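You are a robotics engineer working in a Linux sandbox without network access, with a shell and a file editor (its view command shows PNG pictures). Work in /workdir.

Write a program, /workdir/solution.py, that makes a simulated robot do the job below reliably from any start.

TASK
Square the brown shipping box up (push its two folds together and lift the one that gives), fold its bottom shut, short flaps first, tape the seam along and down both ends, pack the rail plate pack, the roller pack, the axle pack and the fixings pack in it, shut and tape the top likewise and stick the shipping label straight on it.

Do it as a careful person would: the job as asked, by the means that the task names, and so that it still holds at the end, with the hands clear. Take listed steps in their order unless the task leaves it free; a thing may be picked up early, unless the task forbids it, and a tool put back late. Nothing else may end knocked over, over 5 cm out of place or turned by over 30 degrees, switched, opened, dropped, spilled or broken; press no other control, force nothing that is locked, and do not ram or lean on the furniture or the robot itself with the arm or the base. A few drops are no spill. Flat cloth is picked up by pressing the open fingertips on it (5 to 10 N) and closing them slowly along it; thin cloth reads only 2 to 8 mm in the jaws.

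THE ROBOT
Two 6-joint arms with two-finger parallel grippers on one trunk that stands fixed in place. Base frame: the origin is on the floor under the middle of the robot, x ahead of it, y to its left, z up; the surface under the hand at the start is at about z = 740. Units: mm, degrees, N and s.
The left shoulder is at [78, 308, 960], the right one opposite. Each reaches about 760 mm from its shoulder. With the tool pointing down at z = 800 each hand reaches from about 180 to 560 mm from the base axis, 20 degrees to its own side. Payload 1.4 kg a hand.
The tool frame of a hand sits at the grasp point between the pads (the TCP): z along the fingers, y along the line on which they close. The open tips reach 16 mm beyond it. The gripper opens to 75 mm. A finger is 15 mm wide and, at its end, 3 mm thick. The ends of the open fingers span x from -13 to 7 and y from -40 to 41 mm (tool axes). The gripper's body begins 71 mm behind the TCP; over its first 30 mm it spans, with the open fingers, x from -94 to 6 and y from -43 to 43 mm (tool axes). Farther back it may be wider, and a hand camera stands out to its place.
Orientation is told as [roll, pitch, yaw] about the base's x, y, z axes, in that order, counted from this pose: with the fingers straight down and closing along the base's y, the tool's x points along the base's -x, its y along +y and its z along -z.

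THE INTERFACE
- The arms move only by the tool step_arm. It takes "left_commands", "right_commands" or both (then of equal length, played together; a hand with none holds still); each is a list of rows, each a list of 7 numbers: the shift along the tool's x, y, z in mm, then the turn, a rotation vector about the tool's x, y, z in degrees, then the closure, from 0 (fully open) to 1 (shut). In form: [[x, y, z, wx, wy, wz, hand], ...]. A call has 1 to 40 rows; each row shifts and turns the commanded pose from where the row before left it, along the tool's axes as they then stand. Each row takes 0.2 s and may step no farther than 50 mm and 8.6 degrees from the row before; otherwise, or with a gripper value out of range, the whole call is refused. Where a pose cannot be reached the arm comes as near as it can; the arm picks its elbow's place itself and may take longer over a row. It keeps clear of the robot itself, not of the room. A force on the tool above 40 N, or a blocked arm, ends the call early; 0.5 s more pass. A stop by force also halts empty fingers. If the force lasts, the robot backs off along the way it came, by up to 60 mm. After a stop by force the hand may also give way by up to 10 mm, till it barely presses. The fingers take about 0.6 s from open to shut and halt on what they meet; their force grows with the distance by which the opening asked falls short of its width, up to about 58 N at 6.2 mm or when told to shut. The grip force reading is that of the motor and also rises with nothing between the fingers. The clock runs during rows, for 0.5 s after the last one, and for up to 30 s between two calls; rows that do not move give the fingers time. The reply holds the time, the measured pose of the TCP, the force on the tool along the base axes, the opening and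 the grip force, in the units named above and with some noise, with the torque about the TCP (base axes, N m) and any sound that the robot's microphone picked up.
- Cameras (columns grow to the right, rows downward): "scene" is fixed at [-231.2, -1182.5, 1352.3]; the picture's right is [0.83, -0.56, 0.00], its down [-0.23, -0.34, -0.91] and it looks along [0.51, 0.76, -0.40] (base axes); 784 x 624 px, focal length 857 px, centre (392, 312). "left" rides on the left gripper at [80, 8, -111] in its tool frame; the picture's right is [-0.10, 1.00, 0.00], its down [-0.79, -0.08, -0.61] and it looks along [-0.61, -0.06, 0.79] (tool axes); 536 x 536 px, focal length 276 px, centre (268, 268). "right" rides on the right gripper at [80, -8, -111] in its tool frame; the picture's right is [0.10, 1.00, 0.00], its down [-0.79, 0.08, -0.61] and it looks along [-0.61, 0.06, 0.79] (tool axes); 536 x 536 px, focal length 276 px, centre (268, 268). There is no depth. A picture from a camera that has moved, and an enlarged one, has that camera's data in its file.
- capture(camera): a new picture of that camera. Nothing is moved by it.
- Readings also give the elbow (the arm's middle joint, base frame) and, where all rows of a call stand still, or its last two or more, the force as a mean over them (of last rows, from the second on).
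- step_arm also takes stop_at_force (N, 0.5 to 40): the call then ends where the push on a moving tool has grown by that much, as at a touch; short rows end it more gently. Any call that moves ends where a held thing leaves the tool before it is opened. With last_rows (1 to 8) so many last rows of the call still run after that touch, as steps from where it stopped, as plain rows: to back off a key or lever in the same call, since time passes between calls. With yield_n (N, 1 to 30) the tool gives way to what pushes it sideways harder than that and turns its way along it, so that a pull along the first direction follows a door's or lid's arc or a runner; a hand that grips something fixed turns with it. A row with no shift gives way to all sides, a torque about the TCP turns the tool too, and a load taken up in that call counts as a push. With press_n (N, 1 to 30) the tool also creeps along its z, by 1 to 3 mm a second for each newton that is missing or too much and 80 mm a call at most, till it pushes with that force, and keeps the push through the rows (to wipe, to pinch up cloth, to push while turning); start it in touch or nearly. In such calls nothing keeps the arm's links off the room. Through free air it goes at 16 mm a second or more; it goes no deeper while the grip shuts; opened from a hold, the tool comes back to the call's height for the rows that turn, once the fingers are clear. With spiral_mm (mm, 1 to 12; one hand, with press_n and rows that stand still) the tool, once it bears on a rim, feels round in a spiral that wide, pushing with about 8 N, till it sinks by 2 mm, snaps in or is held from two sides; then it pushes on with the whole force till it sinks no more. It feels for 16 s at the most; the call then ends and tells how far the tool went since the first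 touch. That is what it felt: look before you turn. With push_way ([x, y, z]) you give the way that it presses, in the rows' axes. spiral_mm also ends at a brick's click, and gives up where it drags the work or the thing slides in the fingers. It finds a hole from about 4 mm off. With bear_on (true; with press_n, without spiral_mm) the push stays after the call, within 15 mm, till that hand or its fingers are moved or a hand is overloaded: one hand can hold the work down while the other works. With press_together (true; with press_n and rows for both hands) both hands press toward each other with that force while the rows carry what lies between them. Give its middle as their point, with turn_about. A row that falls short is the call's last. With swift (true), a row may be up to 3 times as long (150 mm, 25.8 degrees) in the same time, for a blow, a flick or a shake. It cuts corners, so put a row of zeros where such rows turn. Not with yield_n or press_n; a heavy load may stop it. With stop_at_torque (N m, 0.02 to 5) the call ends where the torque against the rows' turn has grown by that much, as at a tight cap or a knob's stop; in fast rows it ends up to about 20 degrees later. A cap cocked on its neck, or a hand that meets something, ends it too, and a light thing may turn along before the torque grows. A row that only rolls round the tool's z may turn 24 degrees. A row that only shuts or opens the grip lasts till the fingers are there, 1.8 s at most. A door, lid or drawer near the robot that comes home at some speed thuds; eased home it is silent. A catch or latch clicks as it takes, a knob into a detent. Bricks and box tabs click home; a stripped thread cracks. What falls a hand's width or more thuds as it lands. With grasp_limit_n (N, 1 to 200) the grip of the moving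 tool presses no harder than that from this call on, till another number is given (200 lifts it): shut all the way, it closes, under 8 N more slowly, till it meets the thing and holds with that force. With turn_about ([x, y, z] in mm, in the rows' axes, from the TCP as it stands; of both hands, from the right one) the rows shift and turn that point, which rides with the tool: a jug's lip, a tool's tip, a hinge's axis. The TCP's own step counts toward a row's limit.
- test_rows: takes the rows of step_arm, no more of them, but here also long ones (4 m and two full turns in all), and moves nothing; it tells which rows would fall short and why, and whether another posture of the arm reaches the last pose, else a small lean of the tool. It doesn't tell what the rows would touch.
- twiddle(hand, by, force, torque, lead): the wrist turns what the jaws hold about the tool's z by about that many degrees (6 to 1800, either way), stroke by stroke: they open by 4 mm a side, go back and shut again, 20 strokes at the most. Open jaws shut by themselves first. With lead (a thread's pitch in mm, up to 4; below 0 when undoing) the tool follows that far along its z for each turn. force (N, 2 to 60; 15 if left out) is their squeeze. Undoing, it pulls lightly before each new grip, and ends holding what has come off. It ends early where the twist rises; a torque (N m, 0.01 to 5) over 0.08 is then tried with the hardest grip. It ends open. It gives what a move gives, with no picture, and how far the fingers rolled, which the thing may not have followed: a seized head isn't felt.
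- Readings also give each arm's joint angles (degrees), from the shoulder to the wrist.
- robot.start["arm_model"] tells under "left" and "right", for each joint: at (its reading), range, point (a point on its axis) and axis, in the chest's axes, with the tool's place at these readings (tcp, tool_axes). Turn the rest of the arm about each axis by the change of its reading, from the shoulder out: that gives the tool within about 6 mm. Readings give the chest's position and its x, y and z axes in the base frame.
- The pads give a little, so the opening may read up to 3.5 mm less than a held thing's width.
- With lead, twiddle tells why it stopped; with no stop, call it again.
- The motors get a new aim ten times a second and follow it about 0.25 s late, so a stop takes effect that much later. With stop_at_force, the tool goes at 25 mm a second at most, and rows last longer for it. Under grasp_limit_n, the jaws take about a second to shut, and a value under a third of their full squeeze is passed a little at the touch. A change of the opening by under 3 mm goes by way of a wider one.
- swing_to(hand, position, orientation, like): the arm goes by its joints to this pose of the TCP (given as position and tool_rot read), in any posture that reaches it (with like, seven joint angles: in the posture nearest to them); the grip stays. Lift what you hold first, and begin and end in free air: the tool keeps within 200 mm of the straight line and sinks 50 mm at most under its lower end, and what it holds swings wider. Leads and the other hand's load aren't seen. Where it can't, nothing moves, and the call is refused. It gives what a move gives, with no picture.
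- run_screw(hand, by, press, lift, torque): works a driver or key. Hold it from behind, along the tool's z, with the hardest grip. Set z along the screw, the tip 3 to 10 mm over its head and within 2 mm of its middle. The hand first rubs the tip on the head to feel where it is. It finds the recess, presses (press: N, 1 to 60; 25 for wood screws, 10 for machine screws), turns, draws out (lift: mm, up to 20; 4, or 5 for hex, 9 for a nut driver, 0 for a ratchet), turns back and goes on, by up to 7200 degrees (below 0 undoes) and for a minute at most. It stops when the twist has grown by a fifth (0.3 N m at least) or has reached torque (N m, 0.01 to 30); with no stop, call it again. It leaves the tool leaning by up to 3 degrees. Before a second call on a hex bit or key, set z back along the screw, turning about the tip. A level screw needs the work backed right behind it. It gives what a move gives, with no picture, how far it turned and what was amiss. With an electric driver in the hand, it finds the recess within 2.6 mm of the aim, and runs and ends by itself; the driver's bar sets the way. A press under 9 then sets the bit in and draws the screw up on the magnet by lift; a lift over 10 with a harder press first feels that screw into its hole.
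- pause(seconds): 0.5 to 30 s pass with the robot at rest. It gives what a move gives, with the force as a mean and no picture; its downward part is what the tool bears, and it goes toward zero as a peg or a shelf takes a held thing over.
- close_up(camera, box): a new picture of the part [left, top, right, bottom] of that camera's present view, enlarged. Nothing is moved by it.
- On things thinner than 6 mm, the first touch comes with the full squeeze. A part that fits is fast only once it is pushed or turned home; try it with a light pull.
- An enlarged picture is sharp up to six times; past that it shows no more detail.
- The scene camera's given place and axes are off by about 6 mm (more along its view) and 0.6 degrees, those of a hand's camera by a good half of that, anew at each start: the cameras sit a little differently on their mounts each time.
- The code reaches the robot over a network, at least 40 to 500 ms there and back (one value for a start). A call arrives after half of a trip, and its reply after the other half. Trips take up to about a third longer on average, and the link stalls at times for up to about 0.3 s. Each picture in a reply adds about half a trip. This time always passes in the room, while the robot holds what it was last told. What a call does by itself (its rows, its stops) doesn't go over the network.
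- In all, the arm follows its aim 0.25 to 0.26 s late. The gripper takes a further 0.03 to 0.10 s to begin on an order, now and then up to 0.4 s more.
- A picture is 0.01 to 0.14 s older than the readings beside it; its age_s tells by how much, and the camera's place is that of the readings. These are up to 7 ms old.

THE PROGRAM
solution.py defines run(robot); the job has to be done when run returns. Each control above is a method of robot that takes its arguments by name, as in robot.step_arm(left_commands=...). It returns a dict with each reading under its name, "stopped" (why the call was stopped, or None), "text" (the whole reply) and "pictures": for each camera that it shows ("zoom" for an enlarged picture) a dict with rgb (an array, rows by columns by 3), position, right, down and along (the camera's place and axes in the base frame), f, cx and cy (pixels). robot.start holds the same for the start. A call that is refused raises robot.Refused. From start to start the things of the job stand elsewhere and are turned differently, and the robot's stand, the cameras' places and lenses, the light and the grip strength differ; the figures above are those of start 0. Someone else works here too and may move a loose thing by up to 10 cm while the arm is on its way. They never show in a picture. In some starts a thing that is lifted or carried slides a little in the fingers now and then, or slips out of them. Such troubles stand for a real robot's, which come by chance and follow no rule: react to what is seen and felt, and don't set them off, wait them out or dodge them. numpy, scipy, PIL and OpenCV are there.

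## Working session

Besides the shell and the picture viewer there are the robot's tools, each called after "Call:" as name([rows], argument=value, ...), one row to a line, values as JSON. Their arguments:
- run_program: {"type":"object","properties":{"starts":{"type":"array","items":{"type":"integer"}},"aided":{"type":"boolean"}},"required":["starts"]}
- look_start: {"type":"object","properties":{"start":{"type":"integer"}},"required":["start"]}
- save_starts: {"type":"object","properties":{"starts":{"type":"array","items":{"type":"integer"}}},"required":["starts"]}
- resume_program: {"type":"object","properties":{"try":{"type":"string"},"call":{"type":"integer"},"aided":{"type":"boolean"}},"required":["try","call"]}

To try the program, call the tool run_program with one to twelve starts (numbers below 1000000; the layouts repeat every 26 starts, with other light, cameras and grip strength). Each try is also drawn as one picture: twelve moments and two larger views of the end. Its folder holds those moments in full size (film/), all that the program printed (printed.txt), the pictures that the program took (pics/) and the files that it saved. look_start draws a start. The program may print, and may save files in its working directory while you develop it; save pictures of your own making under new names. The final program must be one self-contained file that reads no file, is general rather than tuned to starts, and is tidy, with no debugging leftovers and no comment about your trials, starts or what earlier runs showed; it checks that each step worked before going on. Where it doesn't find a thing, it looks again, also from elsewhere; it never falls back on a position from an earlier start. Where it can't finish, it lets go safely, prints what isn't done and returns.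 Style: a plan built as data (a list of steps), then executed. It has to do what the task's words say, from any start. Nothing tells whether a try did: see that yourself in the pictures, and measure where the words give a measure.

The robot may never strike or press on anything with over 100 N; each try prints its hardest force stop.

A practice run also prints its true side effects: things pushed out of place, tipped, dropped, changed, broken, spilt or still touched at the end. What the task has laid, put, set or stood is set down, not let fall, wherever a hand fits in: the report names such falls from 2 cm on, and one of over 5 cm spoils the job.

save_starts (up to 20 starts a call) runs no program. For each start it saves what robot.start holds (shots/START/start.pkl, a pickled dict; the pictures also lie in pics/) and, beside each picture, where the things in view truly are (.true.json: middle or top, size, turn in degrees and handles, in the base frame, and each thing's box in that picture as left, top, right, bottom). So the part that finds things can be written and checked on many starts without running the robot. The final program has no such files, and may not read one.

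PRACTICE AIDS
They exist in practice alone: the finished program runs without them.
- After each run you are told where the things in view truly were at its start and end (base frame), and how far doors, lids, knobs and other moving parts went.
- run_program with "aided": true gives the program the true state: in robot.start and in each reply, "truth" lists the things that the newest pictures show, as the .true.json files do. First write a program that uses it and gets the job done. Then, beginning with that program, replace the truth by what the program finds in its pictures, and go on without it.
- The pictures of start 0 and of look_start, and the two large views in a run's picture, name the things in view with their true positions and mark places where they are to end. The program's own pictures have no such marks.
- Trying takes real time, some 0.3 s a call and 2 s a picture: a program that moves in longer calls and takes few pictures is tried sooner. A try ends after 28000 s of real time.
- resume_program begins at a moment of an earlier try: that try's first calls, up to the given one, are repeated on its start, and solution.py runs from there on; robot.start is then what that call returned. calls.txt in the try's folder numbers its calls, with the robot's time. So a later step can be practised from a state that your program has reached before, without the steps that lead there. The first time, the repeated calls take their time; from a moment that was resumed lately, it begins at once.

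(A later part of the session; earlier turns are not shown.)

```bash
cd /workdir && ls && wc -l src/*.py
```

```text
dev
pics
runs
shots
solution.py
src
src_old
src_v1
src_v2
src_v3
src_v4
start0
tmp
   120 src/a_geom.py
   191 src/b_body.py
   206 src/c_rig.py
   105 src/d_things.py
   191 src/e_sight.py
   108 src/f_eyes.py
   121 src/g_find.py
    99 src/h_look.py
   229 src/j_packs.py
   109 src/k_square.py
   123 src/l_carry.py
   131 src/m_flaps.py
   260 src/n_tape.py
   115 src/o_label.py
   104 src/z_plan.py
  2212 total
```

```bash
cd /workdir && cp -r src src_v5 && cat src/a_geom.py src/b_body.py
```

```text
import itertools
import math

import cv2
import numpy as np
from scipy.optimize import least_squares
from scipy.spatial.transform import Rotation

# ---------------------------------------------------------------- geometry
# Poses are 4 x 4 matrices in the base frame; lengths are mm, angles degrees.

SIDES = ("left", "right")
TABLE = 740.0
EX, EY, EZ = np.eye(3)
TOOL_DOWN = np.diag([-1.0, 1.0, -1.0])


def vec(*values):
    return np.array(values, float)


def norm(v):
    return math.hypot(*v)


def unit(v):
    return np.asarray(v, float) / max(norm(v), 1e-9)


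def sin(angle):
    return math.sin(math.radians(angle))


def cos(angle):
    return math.cos(math.radians(angle))


def heading(v):
    return math.degrees(math.atan2(v[1], v[0]))


def wrap(angle, period=360.0):
    return (angle + period / 2) % period - period / 2


def turn(axis, angle):
    return from_rotvec(unit(axis) * angle)


def from_rotvec(w):
    return cv2.Rodrigues(np.radians(np.asarray(w, float)))[0]


def to_rotvec(rot):
    return np.degrees(Rotation.from_matrix(rot).as_rotvec())


def pose(point=(0, 0, 0), rot=None):
    m = np.eye(4)
    m[:3, 3] = point
    if rot is not None:
        m[:3, :3] = rot
    return m


def small_pose(six):
    return pose(six[:3], from_rotvec(six[3:]))


def flat_pose(x, y, z, yaw):
    return pose((x, y, z), turn(EZ, yaw))


def inverse(m):
    return pose(-m[:3, :3].T @ m[:3, 3], m[:3, :3].T)


def apply(m, points):
    return np.asarray(points, float) @ m[:3, :3].T + m[:3, 3]


def shifted(m, by):
    return pose(m[:3, 3] + by, m[:3, :3])


def blend(a, b, share):
    w = to_rotvec(a[:3, :3].T @ b[:3, :3])
    return pose(a[:3, 3] + share * (b[:3, 3] - a[:3, 3]), a[:3, :3] @ from_rotvec(share * w))


def gap(a, b):
    """Distance and angle between two poses."""
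    return norm(a[:3, 3] - b[:3, 3]), norm(to_rotvec(a[:3, :3].T @ b[:3, :3]))


def strayed(a, b, distance, angle):
    return bool(np.any(np.greater(gap(a, b), (distance, angle))))


def tool_axes(along, closing):
    """Tool orientation with the fingers along one direction, closing as nearly as can be along another."""
    z = unit(along)
    y = unit(np.asarray(closing, float) - np.dot(closing, z) * z)
    return np.column_stack([np.cross(y, z), y, z])


def pointing(lean_x, lean_y, roll):
    """Tool pointing down and toward +x and +y by two angles; at roll 0 it closes along x with its camera toward -y."""
    along = unit((math.tan(math.radians(lean_x)), math.tan(math.radians(lean_y)), -1))
    return turn(along, -roll) @ tool_axes(along, -EX)


def level(v):
    return vec(v[0], v[1], 0)


def ramp(value, at, gives):
    return float(np.interp(value, at, gives))


# ---------------------------------------------------------------- the arms
# Joints: base, shoulder, elbow, wrist pitch, wrist yaw, roll; both arms are counted in the same sense.

ARM_BASE = {"left": vec(60, 300, 960), "right": vec(60, -300, 960)}
SHOULDER_OUT, UPPER_ARM, FOREARM, FOREARM_RISE, WRIST_LINK = 20.0, 264.0, 245.0, 60.0, 74.0
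WRIST_IN_TOOL = vec(-44.0, 0.0, -166.3)
TIP = vec(-1, 0, 16)
JOINT_LOW = vec(-148, -88, 31, -88, -88, -118)  # with a straighter elbow the force readings run wild
JOINT_HIGH = vec(148, 118, 175, 88, 88, 118)
JOINT_ZERO = vec(0, 0, 90, 0, 0, 0)
ARM_CHAIN = [(vec(0, 0, 0), EZ), (vec(SHOULDER_OUT, 0, 0), EY), (vec(0, 0, UPPER_ARM), EY),
             (vec(FOREARM, 0, FOREARM_RISE), EY), (vec(WRIST_LINK, 0, 0), EZ), (vec(0, 0, 0), EX)]
TOOL_ON_WRIST = pose((166.3, 0, -44.0), np.array([[0, 0, 1.0], [0, 1, 0], [-1, 0, 0]]))
GIVE = np.degrees(1 / vec(80, 80, 80, 10, 10, 10))  # degrees per N m by which a joint trails its command
MOST_LEAD = 88.0  # an arm that trails its command by much more counts as blocked
FLEX = vec(0, 0.09, 0.04, 0.85, 0.85, 0.85)  # degrees per N m by which a link bends, unseen by the readings
USUAL_ERRORS = vec(0, -0.4, 0.2, *np.zeros(7), -1, *np.zeros(7))

# An arm is a set of balls: x, y, z in the tool frame, and radius.
FINGER_BALLS = np.array([(3, 1, 13, 3), (-6, 1, 13, 3), (2, 2, -5, 5), (-22, 2, -5, 5), (0, 6, -25, 8),
                         (-42, 5, -25, 8), (-3, 13, -46, 11), (-48, 13, -46, 11), (-86, 4, -46, 9)], float)
HAND_BALLS = np.array([(-44, 0, -90, 35), (-44, 0, -128, 33), (-44, 0, -166, 37), (-20, 35, -66, 16),
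                       (-20, -35, -66, 16), (-68, 35, -66, 16), (-68, -35, -66, 16), (88, 0, -120, 19),
                       (55, 0, -110, 9), (20, 0, -100, 9)], float)
FINGER_COUNT = 2 * len(FINGER_BALLS)
HAND_COUNT = FINGER_COUNT + len(HAND_BALLS)
ARM_COUNT = HAND_COUNT + 12


def solve_joints(tool):
    """Joint angles for a tool pose, given from the arm's base, and how far the arm is from full stretch."""
    wrist = apply(tool, WRIST_IN_TOOL)
    base = heading(wrist)
    plane = turn(EZ, base)
    along = plane.T @ tool[:3, 2]
    yaw = math.degrees(math.asin(min(1.0, max(-1.0, along[1]))))
    dip = wrap(heading((along[0], -along[2])) - 45) + 45
    out = math.hypot(wrist[0], wrist[1]) - SHOULDER_OUT - WRIST_LINK * cos(dip)
    up = wrist[2] + WRIST_LINK * sin(dip)
    span, fore = math.hypot(out, up), math.hypot(FOREARM, FOREARM_RISE)
    used = min(max(span, 20.0), UPPER_ARM + fore - 0.01)
    inner = math.degrees(math.acos((UPPER_ARM ** 2 + used ** 2 - fore ** 2) / (2 * UPPER_ARM * used)))
    shoulder = heading((up, out)) - inner
    fore_dip = heading((FOREARM, FOREARM_RISE)) - heading(vec(out, up) - UPPER_ARM * vec(sin(shoulder), cos(shoulder)))
    roll_frame = (plane @ turn(EY, dip) @ turn(EZ, yaw)).T @ tool[:3, 1]
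    joints = vec(base, shoulder, 90 + fore_dip - shoulder, dip - fore_dip, yaw, heading(roll_frame[1:]))
    return joints, UPPER_ARM + fore - span


def chain(base, joints):
    """Tool pose, and a point and the direction of each joint's axis."""
    m, points, axes = base, [], []
    for (offset, axis), angle in zip(ARM_CHAIN, joints - JOINT_ZERO):
        m = m @ pose(offset, from_rotvec(axis * angle))
        points.append(m[:3, 3])
        axes.append(m[:3, :3] @ axis)
    return m @ TOOL_ON_WRIST, np.array(points), np.array(axes)


def torques(points, axes, at, force):
    """Torque (N m) about each joint of a force that acts at a point."""
    return np.sum(np.cross(at - points, force) * axes, axis=1) / 1000


def sag(joints):
    """How far the links bend under their own weight."""
    tool, points, axes = chain(np.eye(4), joints)
    masses = [(6, 7, apply(tool, (-38, 0, -95))), (4, 4, points[4]), (3, 6.5, points[3]), (2, 11.5, points[2])]
    total = np.zeros(6)
    for count, weight, at in masses:
        arm = at - points[:count]
        total[:count] += weight * (arm[:, 0] * axes[:count, 1] - arm[:, 1] * axes[:count, 0]) / 1000
    return FLEX * total


class Load:
    """What a hand holds. The grip is the tool's pose in the thing's frame, in which its centre and balls are given too."""

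    def __init__(self, name=None, grip=np.eye(4), weight=0.0, centre=(0, 0, 0), balls=()):
        self.name, self.grip, self.weight = name, grip, weight
        self.centre, self.balls = apply(inverse(grip), centre), moved_balls(inverse(grip), np.reshape(balls, (-1, 4)))


class Arm:
    """One arm. Its errors are: six joint offsets, the shift and tilt of its base, and those of its camera."""

    def __init__(self, side):
        self.side, self.outward = side, -1.0 if side == "left" else 1.0
        self.opening, self.load = 75.0, Load()
        self.set_errors(USUAL_ERRORS)

    def set_errors(self, errors):
        self.errors = errors
        self.base = pose(ARM_BASE[self.side]) @ small_pose(errors[6:12])

    def joints(self, tool):
        return solve_joints(inverse(self.base) @ tool)[0]

    def tool(self, joints):
        return chain(self.base, joints)[0]

    def unwound(self, tool):
        """A pose, rolled back a little if it takes the last joint too near its limit."""
        roll = self.joints(tool)[5] - self.errors[5]
        back = np.sign(roll) * ramp(abs(roll) - JOINT_HIGH[5], (-8, 12), (0, -20))
        return tool @ pose(WRIST_IN_TOOL, turn(EZ, back)) @ pose(-WRIST_IN_TOOL)

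    def true_pose(self, read):
        joints = solve_joints(shifted(read, -ARM_BASE[self.side]))[0] + self.errors[:6]
        return self.tool(joints + sag(joints))

    def read_pose(self, true):
        joints = self.joints(true)
        return chain(pose(ARM_BASE[self.side]), np.clip(joints - sag(joints) - self.errors[:6], JOINT_LOW, JOINT_HIGH))[0]

    def strain(self, tool, force, at):
        """The joint angles at a pose, and their torques when a point of the tool exerts a force."""
        joints = self.joints(tool)
        _, points, axes = chain(self.base, joints)
        return joints, torques(points, axes, apply(tool, at), np.asarray(force, float))

    def pressing(self, tool, force, at=TIP):
        """The pose to ask for so that the soft arm, standing at the tool pose, exerts a force with one of its points."""
        joints, torque = self.strain(tool, force, at)
        lead = GIVE * torque
        return self.tool(joints + lead / max(1.0, gap(tool, self.tool(joints + lead))[0] / MOST_LEAD))

    def against_load(self, tool, give):
        """The pose that results where each joint yields to lifting the load by so many degrees per N m."""
        if not self.load.weight:
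            return tool
        joints, torque = self.strain(tool, self.load.weight * EZ, self.load.centre)
        return self.tool(joints + give * torque)

    def shape(self, tool, opening=None):
        """The balls of the arm (fingers, hand, links, load), and the room left to its limits and to itself."""
        joints, slack = solve_joints(inverse(self.base) @ tool)
        _, points, axes = chain(self.base, joints)
        shoulder, elbow, pitch, wrist = points[1:5]
        finger = FINGER_BALLS + (0, (self.opening if opening is None else opening) / 2, 0, 0)
        hand = np.vstack([np.stack([finger, finger * (1, -1, 1, 1)], axis=1).reshape(-1, 4), HAND_BALLS])
        bend = elbow + turn(axes[1], joints[1] + joints[2] - 90) @ EZ * FOREARM_RISE
        links = [(*(wrist + 55 * axes[4]), 34), (*(wrist + 82 * axes[4]), 35), (*pitch, 42)]
        links += [(*(pitch + share * (bend - pitch)), 34) for share in (0.25, 0.5, 0.75, 1.0)]
        links += [(*(elbow + share * (shoulder - elbow)), radius)
                  for share, radius in ((0, 50), (0.3, 38), (0.55, 38), (0.8, 40), (1, 50))]
        balls = np.vstack([moved_balls(tool, hand), links, moved_balls(tool, self.load.balls)])
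        carried = np.delete(balls, np.s_[HAND_COUNT:ARM_COUNT], axis=0)
        read = joints - self.errors[:6]
        spare = min(np.delete(read - JOINT_LOW, 2).min(), np.min(JOINT_HIGH - read), slack / 2 - 2, between(carried, np.array(links[-4:])) - 10)
        return balls, float(spare)


# ---------------------------------------------------------------- room
# Everything that is not an arm is a block: a pose and three half sizes.

def moved_balls(frame, balls):
    return np.column_stack([apply(frame, balls[:, :3]), balls[:, 3]])


def between(some, others):
    """Room between two sets of balls."""
    return float(np.min(np.linalg.norm(some[:, None, :3] - others[:, :3], axis=2) - some[:, 3:] - others[:, 3]))


def block(frame, low, high):
    low, high = vec(*low), vec(*high)
    return frame @ pose((low + high) / 2), (high - low) / 2


def speckle(solid):
    """Balls of no size all over a block."""
    frame, half = solid
    grid = np.stack(np.meshgrid(*[np.linspace(-size, size, int(size / 13) + 2) for size in half], 0), axis=-1).reshape(-1, 4)
    return moved_balls(frame, grid[np.any(np.abs(grid[:, :3]) > half - 0.01, axis=1)])


def clearances(balls, blocks):
    """Room between each ball and the nearest block; below zero inside one."""
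    if not blocks:
        return np.full(len(balls), 999.0)
    frames, halves = np.array([b[0] for b in blocks]), np.array([b[1] for b in blocks])
    beyond = np.abs((balls[None, :, :3] - frames[:, None, :3, 3]) @ frames[:, :3, :3]) - halves[:, None]
    return (np.linalg.norm(np.maximum(beyond, 0), axis=2) + np.minimum(beyond.max(axis=2), 0)).min(axis=0) - balls[:, 3]


TABLE_BLOCK = block(np.eye(4), (-300, -1500, 0), (1500, 1500, TABLE))
STAND_BLOCKS = [block(np.eye(4), (-400, -450, 800), (160, 450, 862)), block(np.eye(4), (-400, -450, 0), (115, 450, 800)),
                block(np.eye(4), (-60, -35, 0), (15, 35, 1700))]
```

```bash
cd /workdir && cat src/c_rig.py src/d_things.py
```

```text
# ---------------------------------------------------------------- moving

class Trouble(Exception):
    """A step did not go as it should."""


def tip_at(point, axes, at=TIP):
    """The tool pose that has these axes and puts one of the tool's points at a place."""
    return pose(np.asarray(point, float) - axes @ at, axes)


def posture_room(arm, cases, opening, enough=-1e9):
    """The least room over cases of a tool pose, blocks and maybe the other arm's balls; the fingertips may touch."""
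    least = 99.0
    for tool, blocks, *others in cases:
        balls, spare = arm.shape(tool, opening)
        room = clearances(balls, blocks)
        least = min(least, 2 * spare, room[FINGER_COUNT:ARM_COUNT].min(), 2 * room[8:FINGER_COUNT].min() + 18, 4 * room[4:8].min() + 40,
                    *(between(balls, other) - 10 for other in others))
        if least < enough:
            break
    return least


def best_posture(arm, cases, spans, opening=0.0, tries=100):
    """Seeks the numbers whose cases leave an arm ample room; spans holds the least, the usual and the most of each."""
    chance, (low, usual, high) = np.random.default_rng(0), np.array(spans, float).T

    def merit(numbers, enough=-1e9):
        oddness = 4 * norm((numbers - usual) / (high - low))
        return min(30, posture_room(arm, cases(*numbers), opening, enough + oddness)) - oddness

    found = []
    for numbers in [usual] + sorted(chance.uniform(low, high, (tries, len(low))), key=lambda seed: -merit(seed, -40))[:2]:
        best = merit(numbers)
        for spread in np.linspace(0.16, 0.01, tries):
            trial = np.clip(numbers + (high - low) * chance.normal(0, spread, len(low)) * (chance.random(len(low)) < 0.6), low, high)
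            gained = merit(trial, best)
            if gained > best:
                numbers, best = trial, gained
        found.append((numbers, best))
    return max(found, key=lambda pair: pair[1])


def choose(arm, cases, spans, opening=0.0, tries=100):
    numbers, room = best_posture(arm, cases, spans, opening, tries)
    if room < -8:
        raise Trouble("the %s arm has no room for this" % arm.side)
    return numbers


class Rig:
    """Moves the arms. Poses given to it and by it are true ones; it turns them into what the motors read."""

    def __init__(self, robot):
        self.robot, self.reply = robot, robot.pause(seconds=0.5)
        self.left, self.right = self.arms = Arm("left"), Arm("right")
        self.command, self.aim, self.squeeze = {}, {}, {}
        for arm in self.arms:
            arm.opening = self.width(arm)
            self.squeeze[arm] = self.reply[arm.side + "_finger_force"] > 8
            self.take_over(arm)

    def other(self, arm):
        return self.right if arm is self.left else self.left

    def read(self, arm):
        roll, pitch, yaw = self.reply[arm.side + "_tool_rot"]
        return pose(self.reply[arm.side + "_position"], turn(EZ, yaw) @ turn(EY, pitch) @ turn(EX, roll) @ TOOL_DOWN)

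    def at(self, arm):
        return arm.against_load(arm.true_pose(self.read(arm)), -FLEX)

    def tip(self, arm):
        return apply(self.at(arm), TIP)

    def force(self, arm):
        return vec(*self.reply[arm.side + "_wrist_force"])

    def width(self, arm):
        return self.reply[arm.side + "_width"]

    def take_over(self, arm):
        self.command[arm], self.aim[arm] = self.read(arm), self.at(arm)

    def wait(self, seconds):
        self.reply = self.robot.pause(seconds=seconds)

    def rows(self, arm, poses):
        """Rows that lead an arm through poses, and the last command."""
        before, rows = self.command[arm], []
        closure = 1.0 if self.squeeze[arm] else min(1.0, max(0.0, 1 - arm.opening / 75))
        for tool in poses:
            step = inverse(before) @ arm.read_pose(arm.against_load(tool, GIVE + FLEX))
            six = np.append(step[:3, 3], to_rotvec(step[:3, :3]))
            six /= max(1.0, norm(six[:3]) / 49.5, norm(six[3:]) / 8.5)
            rows.append([float(value) for value in six] + [closure])
            before = before @ small_pose(six)
        return rows, before

    def in_steps(self, paths, speed, spin):
        """The paths of the arms, cut into equally many rows."""
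        paths = {arm: [self.aim[arm]] + (path if isinstance(path, list) else [path]) for arm, path in paths.items()}
        length = max(len(path) for path in paths.values())
        paths = {arm: path + path[-1:] * (length - len(path)) for arm, path in paths.items()}
        fine = {arm: [] for arm in paths}
        for i in range(1, length):
            gaps = np.max([gap(path[i - 1], path[i]) for path in paths.values()], axis=0)
            count = max(1, math.ceil(max(gaps / (0.2 * speed, 0.2 * spin))))
            for arm, path in paths.items():
                fine[arm] += [blend(path[i - 1], path[i], (k + 1) / count) for k in range(count)]
        return fine

    def move(self, paths, speed=100.0, spin=30.0, rest=0, **options):
        """Leads arms along straight lines through poses; paths maps each arm to a pose or a list of them."""
        fine = {arm: path + path[-1:] * rest for arm, path in self.in_steps(paths, speed, spin).items()}
        for first in range(0, max(len(path) for path in fine.values()), 40):
            commands = {}
            for arm, path in fine.items():
                commands[arm.side + "_commands"], self.command[arm] = self.rows(arm, path[first:first + 40])
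                self.aim[arm] = path[first:first + 40][-1]
            self.reply = self.robot.step_arm(**commands, **options)
            if self.reply["stopped"] or "out of reach" in self.reply["text"]:
                for arm in self.arms:
                    self.take_over(arm)
                raise Trouble(self.reply["stopped"] or "a pose was out of reach")

    def jaws(self, arm, opening, rest=2):
        arm.opening, self.squeeze[arm] = opening, False
        self.move({arm: self.aim[arm]}, rest=rest)

    def grip(self, arm, force):
        """Shuts the jaws on something and tells their width."""
        self.squeeze[arm] = True
        self.move({arm: self.aim[arm]}, rest=4, grasp_limit_n=force)
        arm.opening = self.width(arm)
        return arm.opening

    def settle(self, arm, goal):
        """Makes up for what a free hand trails by; returns that correction, to be put before later poses."""
        trim = goal @ inverse(self.at(arm)) @ self.aim[arm] @ inverse(goal)
        if gap(trim @ goal, goal)[0] > 25:
            raise Trouble("a hand is held back by something")
        self.move({arm: trim @ goal}, speed=40, rest=1)
        return trim

    def room(self, arm, tool, blocks, others=None):
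        """The least room that an arm has at a pose."""
        balls, spare = arm.shape(tool)
        room = min(4 * spare, clearances(balls, blocks).min())
        return room if others is None else min(room, between(balls, others) - 15)

    def route(self, arm, goal, blocks, margin=18.0):
        """Joint angles along a free way to a goal, or None."""
        others = self.other(arm).shape(self.at(self.other(arm)))[0]
        ends = [self.aim[arm], goal]
        rooms = [self.room(arm, end, blocks, others) for end in ends]
        if rooms[1] < 0:
            return None

        def roomy(tool):
            room = self.room(arm, tool, blocks, others)
            return room >= margin or any(room >= there - 3 + 0.15 * np.dot(gap(tool, end), (1, 2)) for end, there in zip(ends, rooms))

        def spread(a, b):
            return [a + (b - a) * share for share in np.linspace(0, 1, int(np.max(np.abs(b - a) * (3, 3, 3, 2, 2, 1)) / 7) + 2)[1:]]

        def free(a, b):
            points = spread(a, b)
            return all(roomy(arm.tool(joints)) for joints in points[::-4] + points)

        trees = [[[arm.joints(end)]] for end in ends]
        chance = np.random.default_rng(0)
        for attempt in range(-1, 240):
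            side = attempt % 2
            way = trees[side][0]
            if attempt >= 0:
                way = trees[side][0 if attempt < 8 else chance.integers(len(trees[side]))]
                tool = arm.tool(way[-1])
                if attempt < 8:
                    step = arm.joints(shifted(tool, (60 * EZ, 130 * EZ, -70 * tool[:3, 2], 200 * EZ - 60 * EX)[attempt // 2]))
                else:
                    step = way[-1] + chance.uniform(0, 0.6) * (trees[1 - side][0][0] - way[-1]) + chance.normal(0, 18, 6) - (0, 10, 0, 0, 0, 0)
                if not free(way[-1], step):
                    continue
                way = way + [step]
                trees[side].append(way)
            for rest in sorted(trees[1 - side], key=lambda other: norm(other[-1] - way[-1]))[:3]:
                if free(way[-1], rest[-1]):
                    whole = rest + way[::-1] if side else way + rest[::-1]
                    return whole[:1] + [joints for a, b in zip(whole, whole[1:]) for joints in spread(a, b)]
        return None

    def travel(self, arm, goal, blocks, opening=None):
        """Takes one arm through free air to a pose."""
        if opening is not None:
            arm.opening, self.squeeze[arm] = opening, False
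        way = self.route(arm, goal, blocks) or self.route(arm, goal, blocks, margin=6.0)
        if way is None:
            raise Trouble("there is no free way for the %s arm" % arm.side)
        poses, row = [arm.tool(joints) for joints in way], (32, 6.5) if arm.load.weight else (46, 8)
        marks = np.cumsum([0] + [max(np.divide(gap(a, b), row)) + 1e-6 for a, b in zip(poses, poses[1:])])
        stops = np.append(np.linspace(0, marks[-1], math.ceil(marks[-1]) + 1)[1:-1], (max(0, marks[-1] - 0.3), marks[-1]))
        self.move({arm: [arm.tool(vec(*(np.interp(stop, marks, angles) for angles in np.transpose(way)))) for stop in stops]}, 247, 42.4, rest=1)


# ---------------------------------------------------------------- the things

CARD, FLAP = 3.5, 85.0
HALF_LENGTH, HALF_WIDTH, HALF_DEPTH = 120.0, 85.0, 50.7  # from the box's middle to its creases
END_WALL = HALF_LENGTH + CARD
# A flap: the way its wall faces, that wall's distance from the middle, half the flap's width, and how much lower it is creased.
FLAPS = {"left": (180, HALF_LENGTH, 82, CARD), "right": (0, HALF_LENGTH, 82, CARD),
         "far": (90, HALF_WIDTH, 117, 0), "near": (-90, HALF_WIDTH, 117, 0)}
FLAT_ENDS = (-HALF_LENGTH - 2, HALF_LENGTH + 2 * HALF_WIDTH)
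PACKS = {"rail plate": vec(155, 43, 28), "roller": vec(82, 44, 30), "axle": vec(74, 40, 22), "fixings": vec(70, 46, 34)}
LABEL, LABEL_HEIGHT = vec(114, 76), 75.0
GUN_HEIGHT = 29.0
GUN_BALLS = np.array([(0, 0, 15, 13), (0, 0, -15, 13), (-35, 15, 0, 28), (-80, 60, 0, 32), (-104, 85, 0, 32),
                      (-128, 60, 0, 32), (-104, 35, 0, 32), (-230, 36, 0, 18), (-275, 36, 0, 18)], float)


class Box:
    """The box. Its frame lies on the table under its middle, x along it to the right and y away from the robot.

    Turns counts how often it has been rolled away from the robot by a quarter turn. The upper flaps are those on top or,
    while it lies on a wall, those toward the robot; 0 is open and 90 shut. Skew is how far its walls fall short of square.
    """

    def __init__(self, frame, turns=0, upper=None, lower=None, skew=0.0):
        self.frame, self.turns, self.lying, self.skew = frame, turns, turns % 2 == 0, skew
        self.upper, self.lower = dict(upper or dict.fromkeys(FLAPS, 0.0)), dict(lower or dict.fromkeys(FLAPS, 0.0))

    def moved(self, frame, tumbled=False):
        if tumbled and not self.lying:
            return Box(frame, self.turns + 1, self.lower, self.upper, -self.skew)
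        return Box(frame, self.turns + tumbled, self.upper, self.lower, self.skew)

    @property
    def height(self):
        return HALF_WIDTH * cos(self.skew) + CARD if self.lying else HALF_DEPTH + (1.5 if self.lower["near"] > 45 else FLAP)

    @property
    def top(self):
        return self.height + HALF_DEPTH + CARD

    @property
    def middle(self):
        return self.frame @ pose(self.height * EZ, turn(EX, 90 * self.lying))

    @property
    def base(self):
        """The frame under the wall on which it lies."""
        return self.frame @ pose(-HALF_WIDTH * sin(self.skew) * EX)

    def flap(self, name, angle, lower=False):
        """The frame of a flap: on its crease, with x out of its outer face and z toward its edge."""
        facing, distance, _, drop = FLAPS[name]
        end = self.middle @ pose(rot=turn(EX, 180 * lower)) @ pose((HALF_DEPTH - drop) * EZ, turn(EZ, facing))
        skewed = turn(EZ, self.skew if lower else -self.skew)
        return end @ (pose(distance * EX, skewed) if drop else pose(distance * skewed @ EX)) @ pose(rot=turn(EY, -angle))

    def blocks(self, **angles):
        blocks = []
        for name, (_, _, half, drop) in FLAPS.items():
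            blocks.append(block(self.flap(name, 0), (0, -half - 3, drop - 2 * HALF_DEPTH), (CARD, half + 3, drop)))
            for frame in (self.flap(name, angles.get(name, self.upper[name])), self.flap(name, self.lower[name], lower=True)):
                blocks.append(block(frame, (0, -half, 0), (CARD, half, FLAP)))
        return blocks

    def hull(self):
        """Balls of no size all over it, in the frame of its middle."""
        local = apply(inverse(self.middle), np.vstack(corners(self.blocks())))
        return speckle(block(np.eye(4), local.min(axis=0), local.max(axis=0)))


def tube(base, angle):
    """The box lying on a wall, with its short walls raised by an angle."""
    return Box(base @ pose(HALF_WIDTH * cos(angle) * EX), skew=90 - max(angle, 2))


class Scene:
    """Where the things were last seen or put; doubts are other states in which the box may have been left.

    A pack's frame is its middle, with x along it; the gun's is its roller, with x toward the nose and y toward the blade;
    the feeder's lies under its label, with x along that; the instruction board's is the middle of its foot.
    """

    def __init__(self):
        self.front_edge = self.left_edge = self.box = self.gun = self.gun_home = self.feeder = self.board = None
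        self.packs, self.doubts = {}, []

    def on_table(self, x, y):
        return (x > self.front_edge) & (y < self.left_edge)

    def fixtures(self):
        return [block(self.feeder, (-34, -60, 0), (86, 60, LABEL_HEIGHT)),
                block(self.board @ pose(rot=turn(EY, 27)), (-3, -215, -60), (170, 215, 305))]

    def blocks(self, *without):
        """What stands in the arms' way."""
        things = {"table": [TABLE_BLOCK], "fixtures": STAND_BLOCKS + self.fixtures(),
                  "label": [block(self.feeder, (*-LABEL / 2, 0), (*LABEL / 2, LABEL_HEIGHT + 1))],
                  **{name: [(frame, PACKS[name] / 2)] for name, frame in self.packs.items()}}
        if self.gun is not None:
            things["gun"] = [block(self.gun, (-160, -12, -GUN_HEIGHT), (12, 114, GUN_HEIGHT)), block(self.gun, (-290, 26, -16), (-160, 46, 16))]
        if self.box is not None:
            things["box"] = self.box.blocks()
        return [each for name, blocks in things.items() if name not in without for each in blocks]
```

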